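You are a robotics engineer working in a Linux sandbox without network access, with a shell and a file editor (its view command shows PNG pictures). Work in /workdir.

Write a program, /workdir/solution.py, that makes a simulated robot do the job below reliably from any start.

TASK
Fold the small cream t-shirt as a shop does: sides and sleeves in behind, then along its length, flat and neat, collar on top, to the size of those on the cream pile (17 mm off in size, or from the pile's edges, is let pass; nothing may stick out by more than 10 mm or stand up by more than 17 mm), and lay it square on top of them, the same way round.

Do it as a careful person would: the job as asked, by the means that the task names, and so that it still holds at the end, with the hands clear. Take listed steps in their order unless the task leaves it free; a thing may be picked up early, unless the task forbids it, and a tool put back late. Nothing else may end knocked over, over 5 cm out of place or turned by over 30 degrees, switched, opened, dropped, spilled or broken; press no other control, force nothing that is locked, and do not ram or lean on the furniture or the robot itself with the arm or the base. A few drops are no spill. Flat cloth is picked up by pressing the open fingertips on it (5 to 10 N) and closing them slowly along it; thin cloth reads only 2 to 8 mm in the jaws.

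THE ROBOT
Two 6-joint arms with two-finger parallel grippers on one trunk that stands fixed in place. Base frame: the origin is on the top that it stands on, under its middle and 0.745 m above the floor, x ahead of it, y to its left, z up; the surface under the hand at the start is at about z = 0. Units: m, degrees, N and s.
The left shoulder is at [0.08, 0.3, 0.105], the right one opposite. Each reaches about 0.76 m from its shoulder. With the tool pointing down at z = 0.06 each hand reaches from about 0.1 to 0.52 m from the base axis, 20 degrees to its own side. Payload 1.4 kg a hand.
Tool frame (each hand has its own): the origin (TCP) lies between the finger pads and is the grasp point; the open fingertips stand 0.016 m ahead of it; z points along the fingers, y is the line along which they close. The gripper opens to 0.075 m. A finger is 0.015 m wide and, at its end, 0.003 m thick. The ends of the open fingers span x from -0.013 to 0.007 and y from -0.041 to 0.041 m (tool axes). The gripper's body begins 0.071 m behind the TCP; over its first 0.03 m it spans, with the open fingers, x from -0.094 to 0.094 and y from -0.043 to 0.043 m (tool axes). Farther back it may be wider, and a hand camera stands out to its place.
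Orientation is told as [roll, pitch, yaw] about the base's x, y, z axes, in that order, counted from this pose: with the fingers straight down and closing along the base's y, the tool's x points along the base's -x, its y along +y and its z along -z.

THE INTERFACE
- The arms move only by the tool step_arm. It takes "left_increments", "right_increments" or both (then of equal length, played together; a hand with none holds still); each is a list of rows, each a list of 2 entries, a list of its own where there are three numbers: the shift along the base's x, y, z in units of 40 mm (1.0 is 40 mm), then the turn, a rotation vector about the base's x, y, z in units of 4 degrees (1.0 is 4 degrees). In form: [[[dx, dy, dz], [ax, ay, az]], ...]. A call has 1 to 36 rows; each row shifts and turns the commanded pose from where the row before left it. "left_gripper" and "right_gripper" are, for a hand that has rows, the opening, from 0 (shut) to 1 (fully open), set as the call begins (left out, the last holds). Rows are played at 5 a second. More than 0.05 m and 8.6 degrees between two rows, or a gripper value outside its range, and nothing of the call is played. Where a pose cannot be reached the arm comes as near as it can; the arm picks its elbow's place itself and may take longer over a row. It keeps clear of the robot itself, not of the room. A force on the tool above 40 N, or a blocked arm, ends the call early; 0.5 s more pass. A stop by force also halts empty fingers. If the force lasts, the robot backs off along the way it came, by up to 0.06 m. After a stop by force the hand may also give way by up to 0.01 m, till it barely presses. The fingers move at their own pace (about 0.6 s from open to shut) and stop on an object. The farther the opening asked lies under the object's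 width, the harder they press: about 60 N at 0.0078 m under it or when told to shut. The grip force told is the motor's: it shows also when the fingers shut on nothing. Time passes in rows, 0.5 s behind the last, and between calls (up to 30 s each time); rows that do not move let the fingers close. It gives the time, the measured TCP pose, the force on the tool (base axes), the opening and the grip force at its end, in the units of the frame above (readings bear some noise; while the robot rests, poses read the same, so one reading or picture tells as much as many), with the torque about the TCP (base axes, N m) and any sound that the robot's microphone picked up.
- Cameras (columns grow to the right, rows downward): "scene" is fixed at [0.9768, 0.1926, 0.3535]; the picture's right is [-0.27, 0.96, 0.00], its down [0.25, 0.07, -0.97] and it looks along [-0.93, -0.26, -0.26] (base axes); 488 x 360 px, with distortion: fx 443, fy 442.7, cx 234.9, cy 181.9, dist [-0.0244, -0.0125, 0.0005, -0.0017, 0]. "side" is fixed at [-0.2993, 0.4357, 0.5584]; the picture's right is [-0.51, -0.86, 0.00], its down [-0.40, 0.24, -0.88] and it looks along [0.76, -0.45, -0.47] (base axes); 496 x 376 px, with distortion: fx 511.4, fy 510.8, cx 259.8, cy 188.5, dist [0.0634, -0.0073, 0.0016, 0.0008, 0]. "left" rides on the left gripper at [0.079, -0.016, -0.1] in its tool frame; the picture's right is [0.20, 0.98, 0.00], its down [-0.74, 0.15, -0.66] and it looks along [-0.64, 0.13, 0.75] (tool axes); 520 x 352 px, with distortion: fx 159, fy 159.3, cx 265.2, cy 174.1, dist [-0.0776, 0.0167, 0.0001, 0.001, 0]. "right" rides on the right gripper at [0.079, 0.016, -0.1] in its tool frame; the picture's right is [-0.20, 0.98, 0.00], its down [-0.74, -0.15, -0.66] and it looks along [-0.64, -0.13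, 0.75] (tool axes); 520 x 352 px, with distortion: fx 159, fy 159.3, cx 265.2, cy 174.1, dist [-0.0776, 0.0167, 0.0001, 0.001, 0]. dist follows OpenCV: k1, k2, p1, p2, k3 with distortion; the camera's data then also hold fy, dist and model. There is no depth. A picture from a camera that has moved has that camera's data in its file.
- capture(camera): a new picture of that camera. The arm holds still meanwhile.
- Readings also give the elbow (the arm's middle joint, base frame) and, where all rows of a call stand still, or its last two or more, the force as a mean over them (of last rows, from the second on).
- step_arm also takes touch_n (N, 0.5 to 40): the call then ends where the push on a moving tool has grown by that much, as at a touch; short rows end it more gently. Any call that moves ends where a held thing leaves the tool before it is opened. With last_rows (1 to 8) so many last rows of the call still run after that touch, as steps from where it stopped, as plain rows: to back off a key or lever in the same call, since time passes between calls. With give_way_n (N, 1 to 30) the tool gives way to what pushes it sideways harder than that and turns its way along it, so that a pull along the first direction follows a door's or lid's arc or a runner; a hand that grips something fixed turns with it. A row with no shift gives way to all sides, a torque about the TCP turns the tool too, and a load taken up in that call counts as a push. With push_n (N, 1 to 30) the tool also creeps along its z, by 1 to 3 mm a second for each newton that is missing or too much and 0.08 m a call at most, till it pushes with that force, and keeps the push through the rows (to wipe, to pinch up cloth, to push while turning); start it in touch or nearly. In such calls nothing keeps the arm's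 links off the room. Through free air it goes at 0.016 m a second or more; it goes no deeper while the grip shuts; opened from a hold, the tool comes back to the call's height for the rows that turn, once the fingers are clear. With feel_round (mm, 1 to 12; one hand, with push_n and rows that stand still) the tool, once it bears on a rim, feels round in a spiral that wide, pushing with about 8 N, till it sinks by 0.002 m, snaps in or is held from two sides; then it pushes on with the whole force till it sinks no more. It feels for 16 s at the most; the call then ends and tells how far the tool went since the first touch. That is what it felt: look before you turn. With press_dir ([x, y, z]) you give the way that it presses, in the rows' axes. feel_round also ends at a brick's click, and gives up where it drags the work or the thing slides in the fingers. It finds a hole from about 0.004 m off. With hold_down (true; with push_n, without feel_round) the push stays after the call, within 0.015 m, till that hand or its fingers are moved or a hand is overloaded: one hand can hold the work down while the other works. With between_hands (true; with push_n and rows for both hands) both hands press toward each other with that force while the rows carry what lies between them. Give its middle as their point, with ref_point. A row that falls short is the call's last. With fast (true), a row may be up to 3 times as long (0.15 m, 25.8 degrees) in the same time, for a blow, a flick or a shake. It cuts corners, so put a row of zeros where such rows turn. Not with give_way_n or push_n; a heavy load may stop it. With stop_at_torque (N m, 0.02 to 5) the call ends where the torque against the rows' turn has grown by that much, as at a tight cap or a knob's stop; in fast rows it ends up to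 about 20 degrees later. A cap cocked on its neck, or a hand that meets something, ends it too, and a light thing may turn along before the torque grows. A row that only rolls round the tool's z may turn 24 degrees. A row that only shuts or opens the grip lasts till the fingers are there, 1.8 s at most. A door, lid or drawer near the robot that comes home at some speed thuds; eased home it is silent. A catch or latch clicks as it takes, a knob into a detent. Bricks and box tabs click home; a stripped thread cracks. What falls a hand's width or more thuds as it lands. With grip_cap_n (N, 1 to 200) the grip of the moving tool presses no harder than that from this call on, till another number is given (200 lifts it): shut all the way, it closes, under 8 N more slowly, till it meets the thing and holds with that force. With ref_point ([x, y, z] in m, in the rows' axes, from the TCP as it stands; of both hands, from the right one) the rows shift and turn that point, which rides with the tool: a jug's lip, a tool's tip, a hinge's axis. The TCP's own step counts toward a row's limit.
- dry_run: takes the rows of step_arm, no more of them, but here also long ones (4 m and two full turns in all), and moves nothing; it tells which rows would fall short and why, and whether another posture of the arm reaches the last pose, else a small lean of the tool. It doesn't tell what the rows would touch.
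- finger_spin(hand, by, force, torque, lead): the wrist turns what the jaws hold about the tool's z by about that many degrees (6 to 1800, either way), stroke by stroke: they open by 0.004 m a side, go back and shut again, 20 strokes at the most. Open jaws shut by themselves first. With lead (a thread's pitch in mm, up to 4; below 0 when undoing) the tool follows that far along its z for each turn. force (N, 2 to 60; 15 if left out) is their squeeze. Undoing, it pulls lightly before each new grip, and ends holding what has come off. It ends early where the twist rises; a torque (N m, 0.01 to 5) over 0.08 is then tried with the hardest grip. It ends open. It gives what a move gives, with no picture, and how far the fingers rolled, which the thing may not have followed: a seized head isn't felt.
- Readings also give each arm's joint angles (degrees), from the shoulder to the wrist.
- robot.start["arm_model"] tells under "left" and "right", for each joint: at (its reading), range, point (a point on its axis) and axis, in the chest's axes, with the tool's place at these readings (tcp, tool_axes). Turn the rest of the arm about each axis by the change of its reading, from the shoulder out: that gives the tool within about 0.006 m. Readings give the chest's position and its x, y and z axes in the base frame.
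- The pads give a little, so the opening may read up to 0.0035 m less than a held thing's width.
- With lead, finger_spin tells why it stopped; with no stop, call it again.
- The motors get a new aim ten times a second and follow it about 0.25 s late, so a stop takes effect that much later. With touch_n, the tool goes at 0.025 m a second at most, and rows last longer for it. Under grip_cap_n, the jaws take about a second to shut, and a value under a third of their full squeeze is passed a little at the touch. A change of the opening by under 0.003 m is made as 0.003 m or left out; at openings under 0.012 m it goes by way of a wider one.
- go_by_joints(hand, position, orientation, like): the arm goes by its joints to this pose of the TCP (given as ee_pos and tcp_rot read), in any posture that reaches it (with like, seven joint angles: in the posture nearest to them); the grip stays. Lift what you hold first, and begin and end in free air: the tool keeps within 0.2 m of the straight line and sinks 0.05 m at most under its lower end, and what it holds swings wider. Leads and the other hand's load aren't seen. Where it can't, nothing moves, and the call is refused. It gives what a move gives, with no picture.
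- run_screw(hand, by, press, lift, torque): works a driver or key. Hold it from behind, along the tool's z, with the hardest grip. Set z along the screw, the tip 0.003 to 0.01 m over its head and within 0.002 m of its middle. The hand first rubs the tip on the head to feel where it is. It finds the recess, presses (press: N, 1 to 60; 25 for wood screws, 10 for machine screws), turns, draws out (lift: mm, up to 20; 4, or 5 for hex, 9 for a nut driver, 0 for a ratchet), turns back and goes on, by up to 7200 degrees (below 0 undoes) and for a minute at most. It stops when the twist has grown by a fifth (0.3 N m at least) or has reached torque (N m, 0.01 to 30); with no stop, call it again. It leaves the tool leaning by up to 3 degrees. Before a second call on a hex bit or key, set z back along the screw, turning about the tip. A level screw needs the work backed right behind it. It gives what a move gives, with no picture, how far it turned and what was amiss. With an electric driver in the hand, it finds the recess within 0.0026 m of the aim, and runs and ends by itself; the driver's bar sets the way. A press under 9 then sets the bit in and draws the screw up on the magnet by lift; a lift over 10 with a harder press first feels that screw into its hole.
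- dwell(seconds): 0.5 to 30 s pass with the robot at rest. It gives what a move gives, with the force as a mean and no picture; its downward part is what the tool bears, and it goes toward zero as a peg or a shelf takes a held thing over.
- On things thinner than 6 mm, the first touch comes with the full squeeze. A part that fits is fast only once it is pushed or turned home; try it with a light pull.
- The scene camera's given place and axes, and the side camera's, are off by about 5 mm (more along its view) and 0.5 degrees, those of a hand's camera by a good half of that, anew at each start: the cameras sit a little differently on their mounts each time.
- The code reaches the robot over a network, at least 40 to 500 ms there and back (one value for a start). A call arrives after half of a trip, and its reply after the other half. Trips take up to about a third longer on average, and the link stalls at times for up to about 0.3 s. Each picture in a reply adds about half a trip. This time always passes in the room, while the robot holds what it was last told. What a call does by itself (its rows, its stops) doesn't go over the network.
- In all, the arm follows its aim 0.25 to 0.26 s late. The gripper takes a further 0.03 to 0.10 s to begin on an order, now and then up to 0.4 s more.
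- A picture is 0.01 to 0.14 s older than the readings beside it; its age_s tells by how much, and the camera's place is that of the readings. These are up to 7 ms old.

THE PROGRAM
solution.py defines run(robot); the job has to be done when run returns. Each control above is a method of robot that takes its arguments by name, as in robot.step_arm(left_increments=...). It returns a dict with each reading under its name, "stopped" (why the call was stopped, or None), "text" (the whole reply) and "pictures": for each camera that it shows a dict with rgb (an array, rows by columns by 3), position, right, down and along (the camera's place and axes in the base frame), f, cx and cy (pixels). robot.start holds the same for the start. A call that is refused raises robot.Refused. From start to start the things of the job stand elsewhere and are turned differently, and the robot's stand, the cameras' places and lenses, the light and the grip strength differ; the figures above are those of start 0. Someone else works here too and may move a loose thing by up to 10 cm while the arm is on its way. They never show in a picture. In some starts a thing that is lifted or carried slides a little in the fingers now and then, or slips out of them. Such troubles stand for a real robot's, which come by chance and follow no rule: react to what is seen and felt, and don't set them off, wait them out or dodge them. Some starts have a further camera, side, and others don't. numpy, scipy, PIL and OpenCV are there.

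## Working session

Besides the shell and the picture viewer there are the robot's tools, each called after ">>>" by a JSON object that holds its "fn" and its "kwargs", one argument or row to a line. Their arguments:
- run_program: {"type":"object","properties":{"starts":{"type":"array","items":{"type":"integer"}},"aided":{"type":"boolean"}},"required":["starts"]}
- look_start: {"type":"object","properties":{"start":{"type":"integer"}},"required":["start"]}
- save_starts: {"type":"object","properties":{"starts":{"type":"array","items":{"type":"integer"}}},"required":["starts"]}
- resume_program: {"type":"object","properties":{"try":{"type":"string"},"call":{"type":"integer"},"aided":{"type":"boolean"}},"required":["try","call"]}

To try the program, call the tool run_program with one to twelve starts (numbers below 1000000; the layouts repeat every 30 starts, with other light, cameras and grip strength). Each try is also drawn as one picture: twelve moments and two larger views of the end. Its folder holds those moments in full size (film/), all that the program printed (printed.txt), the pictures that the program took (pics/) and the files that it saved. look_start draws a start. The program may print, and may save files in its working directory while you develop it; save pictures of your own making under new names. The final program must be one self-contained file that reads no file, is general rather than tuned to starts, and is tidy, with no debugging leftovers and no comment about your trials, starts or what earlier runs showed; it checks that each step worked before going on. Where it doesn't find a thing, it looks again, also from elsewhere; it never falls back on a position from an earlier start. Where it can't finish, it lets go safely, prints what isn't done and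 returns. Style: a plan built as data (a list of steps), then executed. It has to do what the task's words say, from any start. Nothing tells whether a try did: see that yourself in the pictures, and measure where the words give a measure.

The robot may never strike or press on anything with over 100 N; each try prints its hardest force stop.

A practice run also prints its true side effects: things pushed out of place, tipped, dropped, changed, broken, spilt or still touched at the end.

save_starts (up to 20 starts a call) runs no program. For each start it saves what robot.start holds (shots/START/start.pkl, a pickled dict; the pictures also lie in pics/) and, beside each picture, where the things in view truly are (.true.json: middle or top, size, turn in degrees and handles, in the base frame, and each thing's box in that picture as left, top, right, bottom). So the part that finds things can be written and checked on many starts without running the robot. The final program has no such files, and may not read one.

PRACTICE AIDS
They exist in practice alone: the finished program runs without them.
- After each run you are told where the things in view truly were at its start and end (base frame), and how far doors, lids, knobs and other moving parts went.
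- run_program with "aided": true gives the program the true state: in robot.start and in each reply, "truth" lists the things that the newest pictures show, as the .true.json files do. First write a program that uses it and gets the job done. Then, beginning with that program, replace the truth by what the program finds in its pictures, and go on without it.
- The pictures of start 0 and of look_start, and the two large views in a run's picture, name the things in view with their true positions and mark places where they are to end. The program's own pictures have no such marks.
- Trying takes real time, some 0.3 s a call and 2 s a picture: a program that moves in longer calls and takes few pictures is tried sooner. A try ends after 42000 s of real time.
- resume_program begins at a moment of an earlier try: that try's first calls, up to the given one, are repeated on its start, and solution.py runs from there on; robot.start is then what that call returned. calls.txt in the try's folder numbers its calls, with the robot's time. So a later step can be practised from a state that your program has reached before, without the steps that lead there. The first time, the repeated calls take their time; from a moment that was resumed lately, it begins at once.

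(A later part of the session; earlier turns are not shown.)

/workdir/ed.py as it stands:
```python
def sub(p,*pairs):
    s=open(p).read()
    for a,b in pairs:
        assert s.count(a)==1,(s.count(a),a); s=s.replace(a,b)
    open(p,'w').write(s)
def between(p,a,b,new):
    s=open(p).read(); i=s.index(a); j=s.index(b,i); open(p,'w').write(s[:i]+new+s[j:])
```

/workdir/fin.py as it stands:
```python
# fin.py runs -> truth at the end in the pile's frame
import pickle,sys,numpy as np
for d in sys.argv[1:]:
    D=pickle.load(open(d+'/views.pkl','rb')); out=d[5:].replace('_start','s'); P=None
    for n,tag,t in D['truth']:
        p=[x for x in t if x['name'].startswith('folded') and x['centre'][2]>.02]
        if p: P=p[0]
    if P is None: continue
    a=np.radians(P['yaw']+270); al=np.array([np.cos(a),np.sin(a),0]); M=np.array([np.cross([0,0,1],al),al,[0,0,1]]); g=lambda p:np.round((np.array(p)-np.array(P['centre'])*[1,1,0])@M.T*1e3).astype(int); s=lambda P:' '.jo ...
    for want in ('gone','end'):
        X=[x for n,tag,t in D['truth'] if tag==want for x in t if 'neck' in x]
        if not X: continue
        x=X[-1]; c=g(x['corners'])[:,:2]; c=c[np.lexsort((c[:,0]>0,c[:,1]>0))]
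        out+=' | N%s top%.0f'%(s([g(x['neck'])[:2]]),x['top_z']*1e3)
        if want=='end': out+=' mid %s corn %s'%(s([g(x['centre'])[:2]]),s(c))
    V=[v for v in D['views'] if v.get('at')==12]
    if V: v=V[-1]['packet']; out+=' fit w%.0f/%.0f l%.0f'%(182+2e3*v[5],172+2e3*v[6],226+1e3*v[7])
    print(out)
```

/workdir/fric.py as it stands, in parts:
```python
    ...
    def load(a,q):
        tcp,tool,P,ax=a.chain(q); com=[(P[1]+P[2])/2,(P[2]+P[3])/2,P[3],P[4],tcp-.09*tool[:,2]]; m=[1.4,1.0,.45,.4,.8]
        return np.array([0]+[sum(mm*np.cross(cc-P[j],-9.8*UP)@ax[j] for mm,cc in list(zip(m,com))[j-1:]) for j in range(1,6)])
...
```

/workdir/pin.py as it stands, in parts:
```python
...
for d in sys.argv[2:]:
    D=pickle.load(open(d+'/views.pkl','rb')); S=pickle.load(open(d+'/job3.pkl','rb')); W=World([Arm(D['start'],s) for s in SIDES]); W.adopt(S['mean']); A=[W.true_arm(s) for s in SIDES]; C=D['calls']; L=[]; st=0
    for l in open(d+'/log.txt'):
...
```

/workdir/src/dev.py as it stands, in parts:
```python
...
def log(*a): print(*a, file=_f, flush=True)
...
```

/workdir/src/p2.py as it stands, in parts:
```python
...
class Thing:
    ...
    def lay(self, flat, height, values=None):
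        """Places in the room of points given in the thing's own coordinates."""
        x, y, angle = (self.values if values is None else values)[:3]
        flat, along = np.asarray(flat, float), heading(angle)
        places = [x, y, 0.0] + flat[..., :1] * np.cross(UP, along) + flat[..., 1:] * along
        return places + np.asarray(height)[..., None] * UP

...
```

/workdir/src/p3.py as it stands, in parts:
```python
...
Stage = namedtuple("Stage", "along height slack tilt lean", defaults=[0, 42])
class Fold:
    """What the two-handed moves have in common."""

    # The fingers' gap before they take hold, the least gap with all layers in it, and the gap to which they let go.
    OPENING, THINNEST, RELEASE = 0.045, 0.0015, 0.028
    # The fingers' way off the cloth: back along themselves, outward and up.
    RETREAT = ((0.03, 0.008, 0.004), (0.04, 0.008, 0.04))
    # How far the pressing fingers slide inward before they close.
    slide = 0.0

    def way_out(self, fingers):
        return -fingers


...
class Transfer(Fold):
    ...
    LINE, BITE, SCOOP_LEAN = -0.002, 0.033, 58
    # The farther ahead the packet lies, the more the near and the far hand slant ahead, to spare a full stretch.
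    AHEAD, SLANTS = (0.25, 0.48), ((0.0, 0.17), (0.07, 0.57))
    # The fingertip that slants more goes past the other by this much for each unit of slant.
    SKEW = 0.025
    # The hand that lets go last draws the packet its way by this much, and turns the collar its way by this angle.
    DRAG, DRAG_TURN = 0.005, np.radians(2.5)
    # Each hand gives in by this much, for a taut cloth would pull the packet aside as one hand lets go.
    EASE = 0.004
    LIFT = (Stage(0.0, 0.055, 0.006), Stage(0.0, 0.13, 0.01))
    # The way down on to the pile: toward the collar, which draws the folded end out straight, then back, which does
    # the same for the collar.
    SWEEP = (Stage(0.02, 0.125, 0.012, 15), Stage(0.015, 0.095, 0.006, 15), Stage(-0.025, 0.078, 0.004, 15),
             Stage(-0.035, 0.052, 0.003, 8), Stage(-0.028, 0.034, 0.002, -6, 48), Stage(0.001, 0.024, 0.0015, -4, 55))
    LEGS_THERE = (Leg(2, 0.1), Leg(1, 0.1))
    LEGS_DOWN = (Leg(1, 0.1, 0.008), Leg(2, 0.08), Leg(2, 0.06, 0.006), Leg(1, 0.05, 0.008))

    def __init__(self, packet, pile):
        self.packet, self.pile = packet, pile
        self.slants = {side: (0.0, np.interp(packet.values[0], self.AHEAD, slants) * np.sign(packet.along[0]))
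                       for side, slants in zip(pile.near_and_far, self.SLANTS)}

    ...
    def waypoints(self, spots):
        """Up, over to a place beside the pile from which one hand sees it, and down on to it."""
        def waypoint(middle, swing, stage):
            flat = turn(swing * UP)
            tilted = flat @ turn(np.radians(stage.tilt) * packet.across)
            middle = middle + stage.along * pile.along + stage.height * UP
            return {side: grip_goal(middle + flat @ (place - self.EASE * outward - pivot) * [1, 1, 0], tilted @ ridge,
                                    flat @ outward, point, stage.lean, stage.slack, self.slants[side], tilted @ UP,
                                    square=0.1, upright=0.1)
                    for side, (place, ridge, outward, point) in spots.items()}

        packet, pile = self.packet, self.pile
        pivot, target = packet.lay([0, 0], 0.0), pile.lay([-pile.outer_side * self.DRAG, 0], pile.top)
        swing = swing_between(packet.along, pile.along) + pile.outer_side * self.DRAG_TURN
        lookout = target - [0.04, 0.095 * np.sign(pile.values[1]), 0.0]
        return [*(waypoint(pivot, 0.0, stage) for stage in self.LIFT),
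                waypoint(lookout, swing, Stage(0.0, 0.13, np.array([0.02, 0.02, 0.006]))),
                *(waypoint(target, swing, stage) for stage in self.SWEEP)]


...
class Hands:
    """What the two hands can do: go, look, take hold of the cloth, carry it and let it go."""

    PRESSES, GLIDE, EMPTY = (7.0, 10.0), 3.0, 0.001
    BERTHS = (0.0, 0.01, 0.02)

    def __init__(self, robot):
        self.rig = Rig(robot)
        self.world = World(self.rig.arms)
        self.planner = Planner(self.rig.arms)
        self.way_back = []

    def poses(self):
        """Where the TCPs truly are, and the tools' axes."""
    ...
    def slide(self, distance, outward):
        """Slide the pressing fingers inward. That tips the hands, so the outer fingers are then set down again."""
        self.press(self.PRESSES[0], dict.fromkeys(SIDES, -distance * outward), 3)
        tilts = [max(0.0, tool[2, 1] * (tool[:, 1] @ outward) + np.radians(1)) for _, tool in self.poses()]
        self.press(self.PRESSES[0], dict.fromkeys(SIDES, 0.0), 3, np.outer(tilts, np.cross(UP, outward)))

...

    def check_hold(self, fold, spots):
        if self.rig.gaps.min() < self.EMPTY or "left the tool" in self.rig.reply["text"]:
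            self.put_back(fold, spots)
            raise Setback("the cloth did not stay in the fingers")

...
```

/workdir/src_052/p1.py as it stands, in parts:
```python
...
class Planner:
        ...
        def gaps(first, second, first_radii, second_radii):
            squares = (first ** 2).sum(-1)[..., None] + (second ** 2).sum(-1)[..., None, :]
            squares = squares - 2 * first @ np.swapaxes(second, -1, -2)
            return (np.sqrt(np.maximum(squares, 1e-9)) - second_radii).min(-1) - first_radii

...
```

```bash
cd /workdir && cp -r src src_060 && cat > /tmp/e.py <<'EOF'
from ed import *
p='src/p3.py'
sub(p,
("""    SWEEP = (Stage(0.02, 0.125, 0.012, 15), Stage(0.015, 0.095, 0.006, 15), Stage(-0.025, 0.078, 0.004, 15),
             Stage(-0.035, 0.052, 0.003, 8), Stage(-0.028, 0.034, 0.002, -6, 48), Stage(0.001, 0.024, 0.0015, -4, 55))""",
"""    SWEEP = (Stage(0.025, 0.125, 0.012, 15), Stage(0.022, 0.095, 0.006, 15), Stage(-0.018, 0.078, 0.004, 15),
             Stage(-0.028, 0.052, 0.003, 8), Stage(-0.021, 0.034, 0.002, -6, 48), Stage(0.006, 0.024, 0.0015, -4, 55))"""),
("""    EASE = 0.004
""","""    EASE = 0.004
    # The soft arms sag toward the robot as they set the packet down, so they aim this far ahead.
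    SAG = np.array([0.003, 0.0, 0.0])
"""),
("""pile.lay([-pile.outer_side * self.DRAG, 0], pile.top)
""","""pile.lay([-pile.outer_side * self.DRAG, 0], pile.top) + self.SAG
"""),
("""    PRESSES, GLIDE, EMPTY = (7.0, 10.0), 3.0, 0.001
""","""    PRESSES, GLIDE = (7.0, 10.0), 3.0
    # Under these gaps the fingers hold nothing, and too little to lift.
    EMPTY, SCANT = 0.001, 0.0014
"""),
("""        self.way_back = []
        self.check_hold(fold, held)
        return pressed, held""","""        self.way_back = []
        self.check_hold(fold, held, self.SCANT)
        return pressed, held"""),
("""    def check_hold(self, fold, spots):
        if self.rig.gaps.min() < self.EMPTY or""","""    def check_hold(self, fold, spots, least=EMPTY):
        if self.rig.gaps.min() < least or"""),
("OPENING, THINNEST, RELEASE = 0.045, 0.0015, 0.028","OPENING, THINNEST, RELEASE = 0.045, 0.0018, 0.028"),
("tilts = [max(0.0, tool[2, 1] * (tool[:, 1] @ outward) + np.radians(1))","tilts = [max(0.0, 1.25 * tool[2, 1] * (tool[:, 1] @ outward) + np.radians(1))"),
)
EOF
PYTHONPATH=/workdir python /tmp/e.py && ./build.sh
```

```text
(no output)
```

>>> {"fn": "run_program", "kwargs": {
  "starts": [150,152,162,165,170,179,156,164,157,161,172,178],
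  "aided": true
}}

```text
start 150: the program ran to its end; ended at 316 s after 227 calls; force stops 0; side effects: none; picture: runs/061_start150/film.png
truly, at the start (base frame, m): small cream t-shirt middle [0.342, 0.164, 0.002], its own corners (two of the hem, then the upper outer ends) [[0.579, 0.005, 0.002], [0.567, 0.338, 0.002], [0.22, 0.412, 0.003], [0.236, -0.092, 0.003]], the middle of its top edge [0.139, 0.157, 0.002], 100% lying open; folded cream t-shirt middle [0.495, -0.275, 0.031], turned 85.0 degrees; folded cream t-shirt middle [0.497, -0.262, 0.01], turned 82.0 degrees; paper offcut middle [0.42, 0.58, 0.015], its own corners [[0.477, 0.545, 0.015], [0.482, 0.605, 0.015], [0.363, 0.615, 0.015], [0.358, 0.555, 0.015]], 100% lying open; blank watercolour sheet middle [0.405, 0.73, 0.015], its own corners [[0.495, 0.675, 0.015], [0.489, 0.794, 0.015], [0.315, 0.785, 0.015], [0.321, 0.666, 0.015]], 100% lying open
truly, at the end (base frame, m): small cream t-shirt middle [0.513, -0.277, 0.056], its own corners (two of the hem, then the upper outer ends) [[0.45, -0.322, 0.046], [0.463, -0.241, 0.051], [0.444, -0.312, 0.052], [0.441, -0.253, 0.043]], the middle of its top edge [0.4, -0.253, 0.043], 26% lying open; folded cream t-shirt middle [0.495, -0.273, 0.031], turned 85.0 degrees; folded cream t-shirt middle [0.497, -0.261, 0.01], turned 82.0 degrees
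Not done as asked: the shirt came out 208 by 239 mm, not the size of the others.

start 152: the program ran to its end; ended at 324 s after 215 calls; force stops 0; side effects: none; picture: runs/061_start152/film.png
truly, at the start (base frame, m): small cream t-shirt middle [0.301, 0.078, 0.002], its own corners (two of the hem, then the upper outer ends) [[0.54, -0.078, 0.002], [0.524, 0.255, 0.002], [0.174, 0.324, 0.003], [0.198, -0.18, 0.003]], the middle of its top edge [0.098, 0.068, 0.002], 100% lying open; folded cream t-shirt middle [0.336, -0.307, 0.031], turned 69.0 degrees; folded cream t-shirt middle [0.342, -0.303, 0.01], turned 67.0 degrees; paper offcut middle [0.37, 0.53, 0.015], its own corners [[0.427, 0.495, 0.015], [0.432, 0.555, 0.015], [0.313, 0.565, 0.015], [0.308, 0.505, 0.015]], 100% lying open; blank watercolour sheet middle [0.355, 0.68, 0.015], its own corners [[0.445, 0.625, 0.015], [0.439, 0.744, 0.015], [0.265, 0.735, 0.015], [0.271, 0.616, 0.015]], 100% lying open
truly, at the end (base frame, m): small cream t-shirt middle [0.353, -0.307, 0.056], its own corners (two of the hem, then the upper outer ends) [[0.28, -0.304, 0.044], [0.307, -0.251, 0.047], [0.278, -0.317, 0.056], [0.329, -0.252, 0.054]], the middle of its top edge [0.25, -0.273, 0.043], 26% lying open; folded cream t-shirt middle [0.336, -0.307, 0.031], turned 69.0 degrees; folded cream t-shirt middle [0.342, -0.303, 0.01], turned 67.0 degrees
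The shirt lies folded on the pile.

start 162: the program ran to its end; ended at 382 s after 214 calls; force stops 0; side effects: none; picture: runs/061_start162/film.png
truly, at the start (base frame, m): small cream t-shirt middle [0.319, 0.065, 0.002], its own corners (two of the hem, then the upper outer ends) [[0.552, -0.1, 0.002], [0.549, 0.233, 0.002], [0.202, 0.316, 0.003], [0.206, -0.188, 0.003]], the middle of its top edge [0.116, 0.064, 0.002], 100% lying open; folded cream t-shirt middle [0.375, -0.373, 0.031], turned 98.0 degrees; folded cream t-shirt middle [0.373, -0.37, 0.01], turned 96.0 degrees; paper offcut middle [0.37, 0.53, 0.015], its own corners [[0.427, 0.495, 0.015], [0.432, 0.555, 0.015], [0.313, 0.565, 0.015], [0.308, 0.505, 0.015]], 100% lying open; blank watercolour sheet middle [0.355, 0.68, 0.015], its own corners [[0.445, 0.625, 0.015], [0.439, 0.744, 0.015], [0.265, 0.735, 0.015], [0.271, 0.616, 0.015]], 100% lying open
truly, at the end (base frame, m): small cream t-shirt middle [0.388, -0.369, 0.057], its own corners (two of the hem, then the upper outer ends) [[0.331, -0.405, 0.046], [0.333, -0.336, 0.048], [0.32, -0.397, 0.048], [0.337, -0.349, 0.052]], the middle of its top edge [0.276, -0.381, 0.043], 27% lying open; folded cream t-shirt middle [0.375, -0.371, 0.031], turned 99.0 degrees; folded cream t-shirt middle [0.373, -0.369, 0.01], turned 96.0 degrees
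Not done as asked: the shirt came out 210 by 235 mm, not the size of the others.

start 165: the program ran to its end; ended at 338 s after 217 calls; force stops 0; side effects: none; picture: runs/061_start165/film.png
truly, at the start (base frame, m): small cream t-shirt middle [0.297, 0.062, 0.002], its own corners (two of the hem, then the upper outer ends) [[0.529, -0.103, 0.002], [0.528, 0.23, 0.002], [0.181, 0.314, 0.003], [0.184, -0.191, 0.003]], the middle of its top edge [0.094, 0.061, 0.002], 100% lying open; folded cream t-shirt middle [0.403, -0.365, 0.031], turned 84.0 degrees; folded cream t-shirt middle [0.406, -0.351, 0.01], turned 81.0 degrees; paper offcut middle [0.37, 0.53, 0.015], its own corners [[0.427, 0.495, 0.015], [0.432, 0.555, 0.015], [0.313, 0.565, 0.015], [0.308, 0.505, 0.015]], 100% lying open; blank watercolour sheet middle [0.355, 0.68, 0.015], its own corners [[0.445, 0.625, 0.015], [0.439, 0.744, 0.015], [0.265, 0.735, 0.015], [0.271, 0.616, 0.015]], 100% lying open
truly, at the end (base frame, m): small cream t-shirt middle [0.419, -0.369, 0.057], its own corners (two of the hem, then the upper outer ends) [[0.349, -0.387, 0.043], [0.368, -0.329, 0.047], [0.342, -0.397, 0.057], [0.379, -0.311, 0.052]], the middle of its top edge [0.31, -0.357, 0.043], 25% lying open; folded cream t-shirt middle [0.403, -0.364, 0.031], turned 84.0 degrees; folded cream t-shirt middle [0.406, -0.351, 0.01], turned 81.0 degrees
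The shirt lies folded on the pile.

start 170: the program ran to its end; ended at 352 s after 223 calls; force stops 0; side effects: none; picture: runs/061_start170/film.png
truly, at the start (base frame, m): small cream t-shirt middle [0.318, 0.12, 0.002], its own corners (two of the hem, then the upper outer ends) [[0.559, -0.033, 0.002], [0.539, 0.299, 0.002], [0.189, 0.365, 0.003], [0.218, -0.139, 0.003]], the middle of its top edge [0.115, 0.108, 0.002], 100% lying open; folded cream t-shirt middle [0.466, -0.206, 0.031], turned 74.0 degrees; folded cream t-shirt middle [0.471, -0.198, 0.01], turned 71.0 degrees; paper offcut middle [0.42, 0.58, 0.015], its own corners [[0.477, 0.545, 0.015], [0.482, 0.605, 0.015], [0.363, 0.615, 0.015], [0.358, 0.555, 0.015]], 100% lying open; blank watercolour sheet middle [0.405, 0.73, 0.015], its own corners [[0.495, 0.675, 0.015], [0.489, 0.794, 0.015], [0.315, 0.785, 0.015], [0.321, 0.666, 0.015]], 100% lying open
truly, at the end (base frame, m): small cream t-shirt middle [0.48, -0.204, 0.058], its own corners (two of the hem, then the upper outer ends) [[0.416, -0.199, 0.045], [0.452, -0.136, 0.046], [0.404, -0.195, 0.05], [0.445, -0.146, 0.051]], the middle of its top edge [0.38, -0.169, 0.043], 25% lying open; folded cream t-shirt middle [0.467, -0.206, 0.031], turned 74.0 degrees; folded cream t-shirt middle [0.471, -0.198, 0.01], turned 71.0 degrees
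Not done as asked: the shirt lies 20 mm off the pile's edges.

start 179: the program ran to its end; ended at 398 s after 223 calls; force stops 0; side effects: none; picture: runs/061_start179/film.png
truly, at the start (base frame, m): small cream t-shirt middle [0.317, 0.123, 0.002], its own corners (two of the hem, then the upper outer ends) [[0.563, -0.021, 0.002], [0.532, 0.31, 0.002], [0.18, 0.364, 0.003], [0.226, -0.138, 0.003]], the middle of its top edge [0.115, 0.105, 0.002], 100% lying open; folded cream t-shirt middle [0.471, -0.245, 0.031], turned 66.0 degrees; folded cream t-shirt middle [0.477, -0.243, 0.01], turned 63.0 degrees; paper offcut middle [0.42, 0.58, 0.015], its own corners [[0.477, 0.545, 0.015], [0.482, 0.605, 0.015], [0.363, 0.615, 0.015], [0.358, 0.555, 0.015]], 100% lying open; blank watercolour sheet middle [0.405, 0.73, 0.015], its own corners [[0.495, 0.675, 0.015], [0.489, 0.794, 0.015], [0.315, 0.785, 0.015], [0.321, 0.666, 0.015]], 100% lying open
truly, at the end (base frame, m): small cream t-shirt middle [0.491, -0.247, 0.058], its own corners (two of the hem, then the upper outer ends) [[0.427, -0.239, 0.043], [0.443, -0.197, 0.045], [0.41, -0.253, 0.055], [0.457, -0.185, 0.05]], the middle of its top edge [0.387, -0.199, 0.043], 26% lying open; folded cream t-shirt middle [0.472, -0.244, 0.031], turned 67.0 degrees; folded cream t-shirt middle [0.478, -0.242, 0.01], turned 64.0 degrees
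The shirt lies folded on the pile.

start 156: the program ran to its end; ended at 330 s after 232 calls; force stops 0; side effects: none; picture: runs/061_start156/film.png
truly, at the start (base frame, m): small cream t-shirt middle [0.44, -0.145, 0.002], its own corners (two of the hem, then the upper outer ends) [[0.22, 0.036, 0.002], [0.198, -0.296, 0.002], [0.537, -0.405, 0.003], [0.572, 0.099, 0.003]], the middle of its top edge [0.643, -0.159, 0.002], 100% lying open; folded cream t-shirt middle [0.252, 0.23, 0.031], turned -81.0 degrees; folded cream t-shirt middle [0.254, 0.227, 0.01], turned -83.0 degrees; paper offcut middle [0.28, -0.58, 0.015], its own corners [[0.223, -0.545, 0.015], [0.218, -0.605, 0.015], [0.337, -0.615, 0.015], [0.342, -0.555, 0.015]], 100% lying open; desk fan middle [0.702, -0.595, 0.215], turned -20.0 degrees
truly, at the end (base frame, m): small cream t-shirt middle [0.243, 0.222, 0.056], its own corners (two of the hem, then the upper outer ends) [[0.299, 0.275, 0.043], [0.295, 0.204, 0.051], [0.307, 0.259, 0.049], [0.31, 0.219, 0.043]], the middle of its top edge [0.354, 0.241, 0.043], 27% lying open; folded cream t-shirt middle [0.252, 0.23, 0.031], turned -81.0 degrees; folded cream t-shirt middle [0.254, 0.227, 0.01], turned -83.0 degrees
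Not done as asked: the shirt came out 210 by 233 mm, not the size of the others; the shirt lies 21 mm off the pile's edges.

start 164: the program ran to its end; ended at 397 s after 215 calls; force stops 0; side effects: none; picture: runs/061_start164/film.png
truly, at the start (base frame, m): small cream t-shirt middle [0.412, -0.131, 0.002], its own corners (two of the hem, then the upper outer ends) [[0.183, 0.039, 0.002], [0.178, -0.294, 0.002], [0.522, -0.385, 0.003], [0.531, 0.119, 0.003]], the middle of its top edge [0.615, -0.134, 0.002], 100% lying open; folded cream t-shirt middle [0.277, 0.236, 0.031], turned -93.0 degrees; folded cream t-shirt middle [0.275, 0.224, 0.01], turned -95.0 degrees; paper offcut middle [0.28, -0.58, 0.015], its own corners [[0.223, -0.545, 0.015], [0.218, -0.605, 0.015], [0.337, -0.615, 0.015], [0.342, -0.555, 0.015]], 100% lying open; desk fan middle [0.702, -0.595, 0.215], turned -20.0 degrees
truly, at the end (base frame, m): small cream t-shirt middle [0.272, 0.23, 0.058], its own corners (two of the hem, then the upper outer ends) [[0.327, 0.232, 0.055], [0.326, 0.19, 0.05], [0.339, 0.26, 0.061], [0.333, 0.193, 0.047]], the middle of its top edge [0.383, 0.225, 0.043], 25% lying open; folded cream t-shirt middle [0.277, 0.236, 0.031], turned -93.0 degrees; folded cream t-shirt middle [0.275, 0.224, 0.01], turned -95.0 degrees
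Not done as asked: the shirt lies 18 mm off the pile's edges.

start 157: the program ran to its end; ended at 337 s after 207 calls; force stops 0; side effects: none; picture: runs/061_start157/film.png
truly, at the start (base frame, m): small cream t-shirt middle [0.381, -0.123, 0.002], its own corners (two of the hem, then the upper outer ends) [[0.127, 0.006, 0.002], [0.177, -0.323, 0.002], [0.532, -0.355, 0.003], [0.456, 0.144, 0.003]], the middle of its top edge [0.582, -0.092, 0.002], 100% lying open; folded cream t-shirt middle [0.358, 0.298, 0.031], turned -99.0 degrees; folded cream t-shirt middle [0.355, 0.284, 0.01], turned -101.0 degrees; desk fan middle [0.602, -0.595, 0.215], turned -20.0 degrees; desk fan speed dial middle [0.578, -0.661, 0.062], turned to 0.0 degrees (shut 0.0, open 120.0); desk fan vanes middle [0.587, -0.635, 0.28], turned to 0.0 degrees (shut 0.0, open 180.0)
truly, at the end (base frame, m): small cream t-shirt middle [0.355, 0.297, 0.056], its own corners (two of the hem, then the upper outer ends) [[0.427, 0.31, 0.046], [0.42, 0.268, 0.05], [0.431, 0.302, 0.051], [0.436, 0.282, 0.043]], the middle of its top edge [0.459, 0.28, 0.043], 26% lying open; folded cream t-shirt middle [0.358, 0.298, 0.031], turned -99.0 degrees; folded cream t-shirt middle [0.355, 0.284, 0.01], turned -101.0 degrees
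truly, parts that move: desk fan speed dial turns from 0 (shut) to 120 (open) degrees: 0 at the start, 0 to 0 on the way, 0 at the end; desk fan vanes turns from 0 (shut) to 180 (open) degrees: 0 at the start, 0 to 0 on the way, 0 at the end
Not done as asked: the shirt lies 19 mm off the pile's edges.

start 161: the program ran to its end; ended at 323 s after 203 calls; force stops 0; side effects: none; picture: runs/061_start161/film.png
truly, at the start (base frame, m): small cream t-shirt middle [0.363, -0.091, 0.002], its own corners (two of the hem, then the upper outer ends) [[0.126, 0.068, 0.002], [0.137, -0.264, 0.002], [0.486, -0.339, 0.003], [0.47, 0.165, 0.003]], the middle of its top edge [0.566, -0.084, 0.002], 100% lying open; folded cream t-shirt middle [0.401, 0.331, 0.031], turned -70.0 degrees; folded cream t-shirt middle [0.403, 0.325, 0.01], turned -73.0 degrees; paper offcut middle [0.23, -0.53, 0.015], its own corners [[0.173, -0.495, 0.015], [0.168, -0.555, 0.015], [0.287, -0.565, 0.015], [0.292, -0.505, 0.015]], 100% lying open; desk fan middle [0.652, -0.545, 0.215], turned -20.0 degrees; desk fan speed dial middle [0.628, -0.611, 0.062], turned to 0.0 degrees (shut 0.0, open 120.0); desk fan vanes middle [0.637, -0.585, 0.28], turned to 0.0 degrees (shut 0.0, open 180.0); blank watercolour sheet middle [0.245, -0.68, 0.015], its own corners [[0.155, -0.625, 0.015], [0.161, -0.744, 0.015], [0.335, -0.735, 0.015], [0.329, -0.616, 0.015]], 100% lying open
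truly, at the end (base frame, m): small cream t-shirt middle [0.397, 0.33, 0.057], its own corners (two of the hem, then the upper outer ends) [[0.463, 0.366, 0.044], [0.472, 0.304, 0.046], [0.472, 0.368, 0.047], [0.468, 0.34, 0.043]], the middle of its top edge [0.503, 0.346, 0.043], 25% lying open; folded cream t-shirt middle [0.4, 0.329, 0.031], turned -69.0 degrees; folded cream t-shirt middle [0.403, 0.324, 0.01], turned -73.0 degrees
truly, parts that move: desk fan speed dial turns from 0 (shut) to 120 (open) degrees: 0 at the start, 0 to 0 on the way, 0 at the end; desk fan vanes turns from 0 (shut) to 180 (open) degrees: 0 at the start, 0 to 0 on the way, 0 at the end
The shirt lies folded on the pile.

start 172: the program ran to its end; ended at 286 s after 208 calls; force stops 0; side effects: none; picture: runs/061_start172/film.png
truly, at the start (base frame, m): small cream t-shirt middle [0.404, -0.158, 0.002], its own corners (two of the hem, then the upper outer ends) [[0.173, 0.01, 0.002], [0.172, -0.323, 0.002], [0.517, -0.411, 0.003], [0.52, 0.094, 0.003]], the middle of its top edge [0.607, -0.159, 0.002], 100% lying open; folded cream t-shirt middle [0.4, 0.285, 0.031], turned -109.0 degrees; folded cream t-shirt middle [0.395, 0.28, 0.01], turned -112.0 degrees; paper offcut middle [0.28, -0.58, 0.015], its own corners [[0.223, -0.545, 0.015], [0.218, -0.605, 0.015], [0.337, -0.615, 0.015], [0.342, -0.555, 0.015]], 100% lying open; desk fan middle [0.702, -0.595, 0.215], turned -20.0 degrees
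truly, at the end (base frame, m): small cream t-shirt middle [0.394, 0.289, 0.057], its own corners (two of the hem, then the upper outer ends) [[0.459, 0.28, 0.045], [0.437, 0.24, 0.05], [0.469, 0.289, 0.052], [0.434, 0.239, 0.053]], the middle of its top edge [0.498, 0.259, 0.043], 26% lying open; folded cream t-shirt middle [0.4, 0.285, 0.031], turned -109.0 degrees; folded cream t-shirt middle [0.395, 0.28, 0.01], turned -112.0 degrees
Not done as asked: the shirt came out 211 by 228 mm, not the size of the others; the shirt lies 19 mm off the pile's edges.

start 178: the program ran to its end; ended at 281 s after 204 calls; force stops 0; side effects: none; picture: runs/061_start178/film.png
truly, at the start (base frame, m): small cream t-shirt middle [0.381, -0.081, 0.002], its own corners (two of the hem, then the upper outer ends) [[0.12, 0.033, 0.002], [0.19, -0.292, 0.002], [0.546, -0.303, 0.003], [0.44, 0.19, 0.003]], the middle of its top edge [0.579, -0.038, 0.002], 100% lying open; folded cream t-shirt middle [0.355, 0.35, 0.031], turned -57.0 degrees; folded cream t-shirt middle [0.357, 0.339, 0.01], turned -59.0 degrees; paper offcut middle [0.23, -0.53, 0.015], its own corners [[0.173, -0.495, 0.015], [0.168, -0.555, 0.015], [0.287, -0.565, 0.015], [0.292, -0.505, 0.015]], 100% lying open; desk fan middle [0.652, -0.545, 0.215], turned -20.0 degrees; desk fan speed dial middle [0.628, -0.611, 0.062], turned to 0.0 degrees (shut 0.0, open 120.0); desk fan vanes middle [0.637, -0.585, 0.28], turned to 0.0 degrees (shut 0.0, open 180.0); blank watercolour sheet middle [0.245, -0.68, 0.015], its own corners [[0.155, -0.625, 0.015], [0.161, -0.744, 0.015], [0.335, -0.735, 0.015], [0.329, -0.616, 0.015]], 100% lying open
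truly, at the end (base frame, m): small cream t-shirt middle [0.352, 0.343, 0.057], its own corners (two of the hem, then the upper outer ends) [[0.399, 0.394, 0.046], [0.408, 0.349, 0.05], [0.38, 0.411, 0.06], [0.43, 0.358, 0.043]], the middle of its top edge [0.454, 0.38, 0.043], 26% lying open; folded cream t-shirt middle [0.354, 0.35, 0.031], turned -56.0 degrees; folded cream t-shirt middle [0.357, 0.339, 0.01], turned -59.0 degrees
truly, parts that move: desk fan speed dial turns from 0 (shut) to 120 (open) degrees: 0 at the start, 0 to 0 on the way, 0 at the end; desk fan vanes turns from 0 (shut) to 180 (open) degrees: 0 at the start, 0 to 0 on the way, 0 at the end
Not done as asked: the shirt lies 17 mm off the pile's edges.
```

```bash
cd /workdir && export OMP_NUM_THREADS=1 OPENBLAS_NUM_THREADS=1 && python fin.py runs/061_*; python top.py v/t.jpg 4 330 061s150 061s152 061s162 061s165 061s170 061s179 061s156 061s164 061s157 061s161 061s172 061s178; cat > gaps.sh <<'EOF'
#!/bin/bash
for r in "$@"; do echo -n "${r:5} "; awk '/^==/{printf " |%s:",$2} /open=0.0 /&&/push/{match($0,/gap \[[^]]*\]/); s=substr($0,RSTART+4,RLENGTH-4); gsub(/ +/," ",s); printf "%s",s} /TROUBLE/{printf " T"}' $r/log.txt | sed -E 's/\|[0-9]+: //g; s/\|12://'; echo; done
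EOF
chmod +x gaps.sh; ./gaps.sh runs/061_*
```

```text
061s150 | N13,-92 top111 | N12,-96 top82 mid -2,18 corn -98,-65 110,-79 -78,104 83,103 fit w215/167 l217
061s152 | N1,-90 top97 | N1,-92 top81 mid 6,16 corn -97,-74 105,-75 -77,107 95,94 fit w199/172 l208
061s156 | N3,-100 top105 | N5,-102 top81 mid 6,10 corn -104,-78 111,-84 -82,92 92,94 fit w203/179 l211
061s157 | N3,-102 top98 | N2,-103 top82 mid 1,3 corn -106,-80 118,-80 -76,91 84,87 fit w205/173 l212
061s161 | N22,-96 top100 | N21,-102 top83 mid -2,2 corn -98,-85 109,-82 -95,78 56,105 fit w201/157 l216
061s162 | N6,-98 top105 | N6,-99 top84 mid 0,13 corn -94,-89 104,-85 -87,93 76,103 fit w209/171 l212
061s164 | N6,-104 top94 | N5,-106 top82 mid 6,5 corn -91,-83 96,-99 -81,81 80,93 fit w201/173 l218
061s165 | N-2,-92 top107 | N-3,-93 top82 mid -3,16 corn -99,-71 102,-73 -92,93 77,102 fit w202/167 l211
061s170 | N10,-91 top102 | N12,-94 top84 mid 6,12 corn -87,-83 103,-81 -93,80 78,101 fit w204/172 l206
061s172 | N-7,-99 top104 | N-7,-101 top83 mid -2,7 corn -106,-83 110,-80 -90,80 72,96 fit w210/179 l214
061s178 | N34,-97 top103 | N31,-100 top83 mid 5,6 corn -79,-93 117,-78 -83,85 78,97 fit w201/165 l213
061s179 | N8,-93 top104 | N8,-96 top95 mid 5,19 corn -88,-71 104,-83 -82,97 87,101 fit w198/173 l209
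061_start150  |1:[3.2 3.8] |3:[3.8 3.5] |5:[6.6 4.6] |7:[8. 6.3] 
061_start152  |1:[2.7 3. ] |3:[3.5 3.5] |5:[6.5 6.3] |7:[6.3 6.5] 
061_start156  |1:[2.9 3.6] |3:[3.4 3.4] |5:[6. 6.4] |7:[5. 2.8][5. 8.3] 
061_start157  |1:[3. 3.5] |3:[3.1 3.4] |5:[7.1 6.7] |7:[7.9 7.4] 
061_start161  |1:[2.7 3.1] |3:[3.5 3.1] |5:[6.2 6.6] |7:[5.5 5.9] 
061_start162  |1:[3.3 3. ] |3:[3. 3.3] |5:[5.2 5.9] |7:[3. 5.9][5.6 5.9] 
061_start164  |1:[3.7 3.3] |3:[5.2 3. ] |5:[5.2 6.3] |7:[5.9 7. ] 
061_start165  |1:[2.9 3.9] |3:[3.4 4. ] |5:[8.7 5.7] |7:[7.6 5.8] 
061_start170  |1:[3.8 4.9] |3:[3.2 3.5] |5:[6.3 4.9] |7:[7.7 8. ] 
061_start172  |1:[3.2 3.8] |3:[2.8 4.2] |5:[6.6 4.9] |7:[7.7 4.9] 
061_start178  |1:[3.9 4.2] |3:[3.6 2.8] |5:[6.2 6.7] |7:[6.4 7.6] 
061_start179  |1:[3.5 4.8] |3:[3.7 2.9] |5:[5.6 5.1] |7:[7. 5.8] 
```

View /workdir/v/t.jpg

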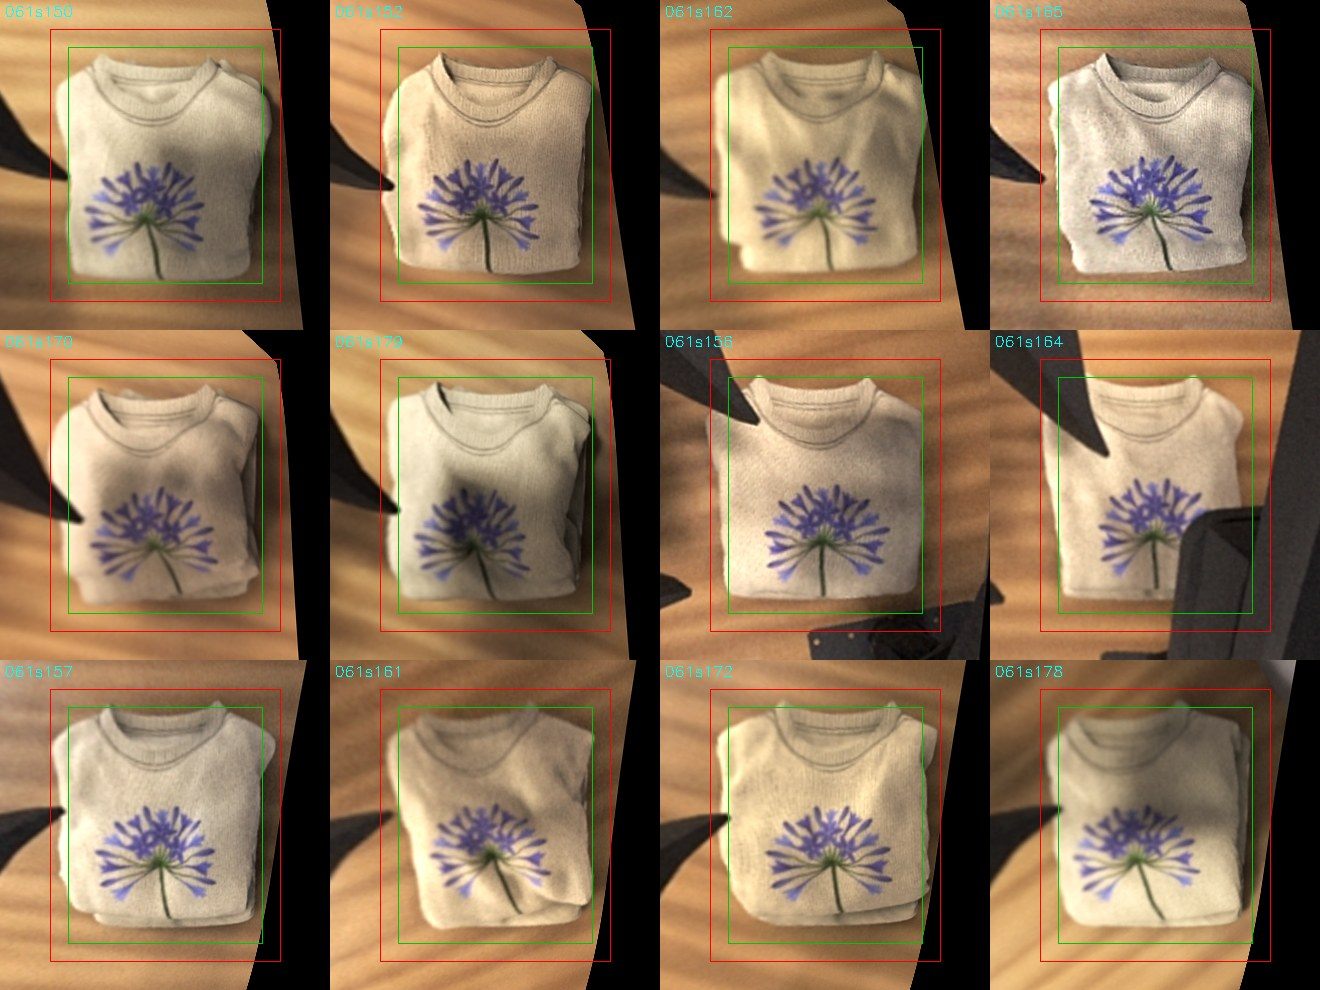

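```bash
cd /workdir && export OMP_NUM_THREADS=1 OPENBLAS_NUM_THREADS=1 && cat > wid.py <<'EOF'
# wid.py runs -> fitted edges after each stage, and true corner distances
import pickle,sys,numpy as np
for d in sys.argv[1:]:
    D=pickle.load(open(d+'/views.pkl','rb')); out=d[5:].replace('_start','s')
    for st in (2,4):
        V=[v for v in D['views'] if v.get('at')==st]
        if not V: continue
        v=V[-1]; e={1:v['shirt'][7:10],-1:v['shirt'][10:13]}
        out+=' |%d '%st+' '.join('%.0f/%.0f/%.0f'%tuple(e[s]*1e3) for s in v['folded'])
    for st in (8,12):
        V=[v for v in D['views'] if v.get('at')==st]
        if V: v=V[-1]['packet']; out+=' |%d w%.0f/%.0f l%.0f'%(st,182+2e3*v[5],172+2e3*v[6],226+1e3*v[7])
    out+=' |true'; last=-9
    for n,tag,t in D['truth']:
        X=[x for x in t if 'neck' in x]
        if tag not in('fold','end') or not X or n==last+1: continue
        last=n; x=X[0]; C=np.array(x['corners']); o=np.argsort(np.linalg.norm(C-x['neck'],axis=1)); out+=' %.0f/%.0f'%tuple(1e3*np.linalg.norm((C[o[i]]-C[o[i+1]])[:2]) for i in(0,2))
    print(out)
EOF
python wid.py runs/053_* runs/054_* runs/061_*
```

```text
053s32 |2 98/71/1 |4 95/72/0 88/73/-5 |8 w185/155 l226 |12 w193/160 l214 |true 357/235 176/142 175/148 183/148 183/148 173/149
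053s34 |2 95/78/2 |4 88/85/-3 103/83/-1 |8 w196/157 l233 |12 w198/171 l226 |true 352/236 182/169 184/158 185/141 186/149 180/168
053s35 |2 88/77/-4 |4 88/79/-3 90/81/-1 |8 w193/159 l223 |12 w189/159 l211 |true 345/240 167/161 166/160 176/154 176/159 161/160
053s51 |2 97/77/-3 |4 105/79/-2 84/78/-0 |8 w196/166 l225 |12 w203/170 l226 |true 359/238 183/156 183/152 183/164 183/164 182/175
053s53 |2 95/76/-2 |4 88/75/1 97/82/1 |8 w199/169 l232 |12 w200/172 l224 |true 354/239 170/159 171/161 183/167 183/167 178/179
053s63 |2 86/76/1 |4 83/76/-2 92/82/-1 |8 w186/159 l234 |12 w193/169 l222 |true 347/239 165/156 169/152 175/153 175/153 180/158
053s75 |2 94/73/1 |4 87/78/-2 91/83/-5 |8 w185/160 l224 |12 w191/172 l226 |true 346/235 172/162 173/145 175/155 175/155 166/155
053s76 |2 97/77/-1 |4 92/82/-5 95/72/1 |8 w189/169 l226 |12 w187/174 l222 |true 358/239 173/149 174/132 186/147 194/151 186/162
053s87 |2 88/78/1 |4 87/82/1 95/79/0 |8 w193/165 l231 |12 w194/171 l215 |true 348/243 166/158 169/159 182/158 187/162 180/170
053s89 |2 95/72/-3 |4 98/89/-4 78/78/-4 |8 w188/159 l229 |12 w192/175 l213 |true 346/239 161/162 164/154 172/149 180/149 167/157
053s90 |2 97/64/-1 |4 92/68/-0 91/86/-3 |8 w186/166 l233 |12 w190/171 l216 |true 344/229 165/153 170/151 169/160 173/160 169/164
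053s96 |2 91/76/-0 |4 95/69/-1 93/77/-5 |8 w198/166 l230 |12 w198/169 l218 |true 339/239 179/147 180/148 201/154 202/156 204/160
054s105 |2 96/69/3 |4 90/74/2 96/63/-5 |8 w194/155 l239 |12 w186/164 l226 |true 346/227 176/136 176/135 191/144 191/144 176/164
054s106 |2 93/89/-4 |4 87/86/-1 87/77/-1 |8 w189/162 l224 |12 w190/168 l226 |true 357/257 173/159 174/161 188/146 189/149 189/162
054s119 |2 98/76/-1 |true 347/239
054s120 |2 94/83/-4 |4 93/84/-5 92/82/-3 |8 w192/168 l243 |12 w196/167 l221 |true 352/243 174/164 177/163 182/150 182/150 168/169
054s62 |2 96/76/-2 |4 90/77/-3 91/80/-6 |8 w182/161 l237 |12 w193/168 l224 |true 352/244 173/157 173/154 175/151 175/151 185/162
054s65 |2 97/77/-2 |4 94/85/-1 94/79/-3 |8 w185/170 l242 |12 w193/173 l231 |true 352/240 177/160 181/152 183/144 183/155 203/171
054s81 |2 88/93/-3 |4 83/92/-9 92/79/4 |8 w184/164 l233 |12 w190/175 l226 |true 354/256 165/163 171/158 177/154 177/154 187/168
054s83 |2 96/75/-1 |4 90/82/-3 96/76/-1 |8 w189/167 l237 |12 w189/174 l233 |true 354/237 186/157 190/144 183/153 183/153 178/166
061s150 |2 94/85/-4 |4 102/91/-6 90/76/-7 |8 w210/164 l238 |12 w215/167 l217 |true 343/247 177/164 178/156 217/153 217/153 208/162
061s152 |2 92/65/4 |4 91/75/2 94/80/-4 |8 w204/169 l230 |12 w199/172 l208 |true 347/227 173/154 173/152 203/160 203/160 202/172
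061s156 |2 93/76/-3 |4 89/78/0 94/80/-3 |8 w212/167 l233 |12 w203/179 l211 |true 347/239 182/160 183/150 223/146 223/150 216/175
061s157 |2 88/80/-2 |4 85/75/-2 96/79/0 |8 w208/167 l229 |12 w205/173 l212 |true 354/244 178/154 181/144 224/161 224/161 224/159
061s161 |2 97/77/-1 |4 92/78/-5 100/73/-1 |8 w208/156 l227 |12 w201/157 l216 |true 361/240 171/153 172/147 226/138 226/138 207/154
061s162 |2 98/78/-0 |4 100/81/-3 95/80/-1 |8 w212/169 l235 |12 w209/171 l212 |true 352/244 181/159 182/161 202/162 202/162 198/163
061s164 |2 99/78/-4 |4 91/76/-4 93/84/1 |8 w205/166 l234 |12 w201/173 l218 |true 359/240 176/153 175/153 202/151 204/152 188/161
061s165 |2 95/81/-1 |4 91/87/-2 94/77/-7 |8 w201/165 l238 |12 w202/167 l211 |true 346/246 168/160 171/147 199/159 199/159 201/169
061s170 |2 94/65/1 |4 95/74/-0 94/79/-1 |8 w205/167 l230 |12 w204/172 l206 |true 339/227 173/157 179/144 194/167 196/167 190/172
061s172 |2 87/81/-2 |4 87/86/-2 100/76/-2 |8 w213/172 l229 |12 w210/179 l214 |true 353/246 182/163 185/163 217/152 217/152 216/163
061s178 |2 95/78/-5 |4 93/82/-4 90/79/-5 |8 w207/160 l228 |12 w201/165 l213 |true 349/240 177/159 182/154 205/153 205/153 197/161
061s179 |2 99/75/-2 |4 97/80/-3 92/78/-1 |8 w195/166 l235 |12 w198/173 l209 |true 345/239 173/158 181/155 184/169 192/168 192/169
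```

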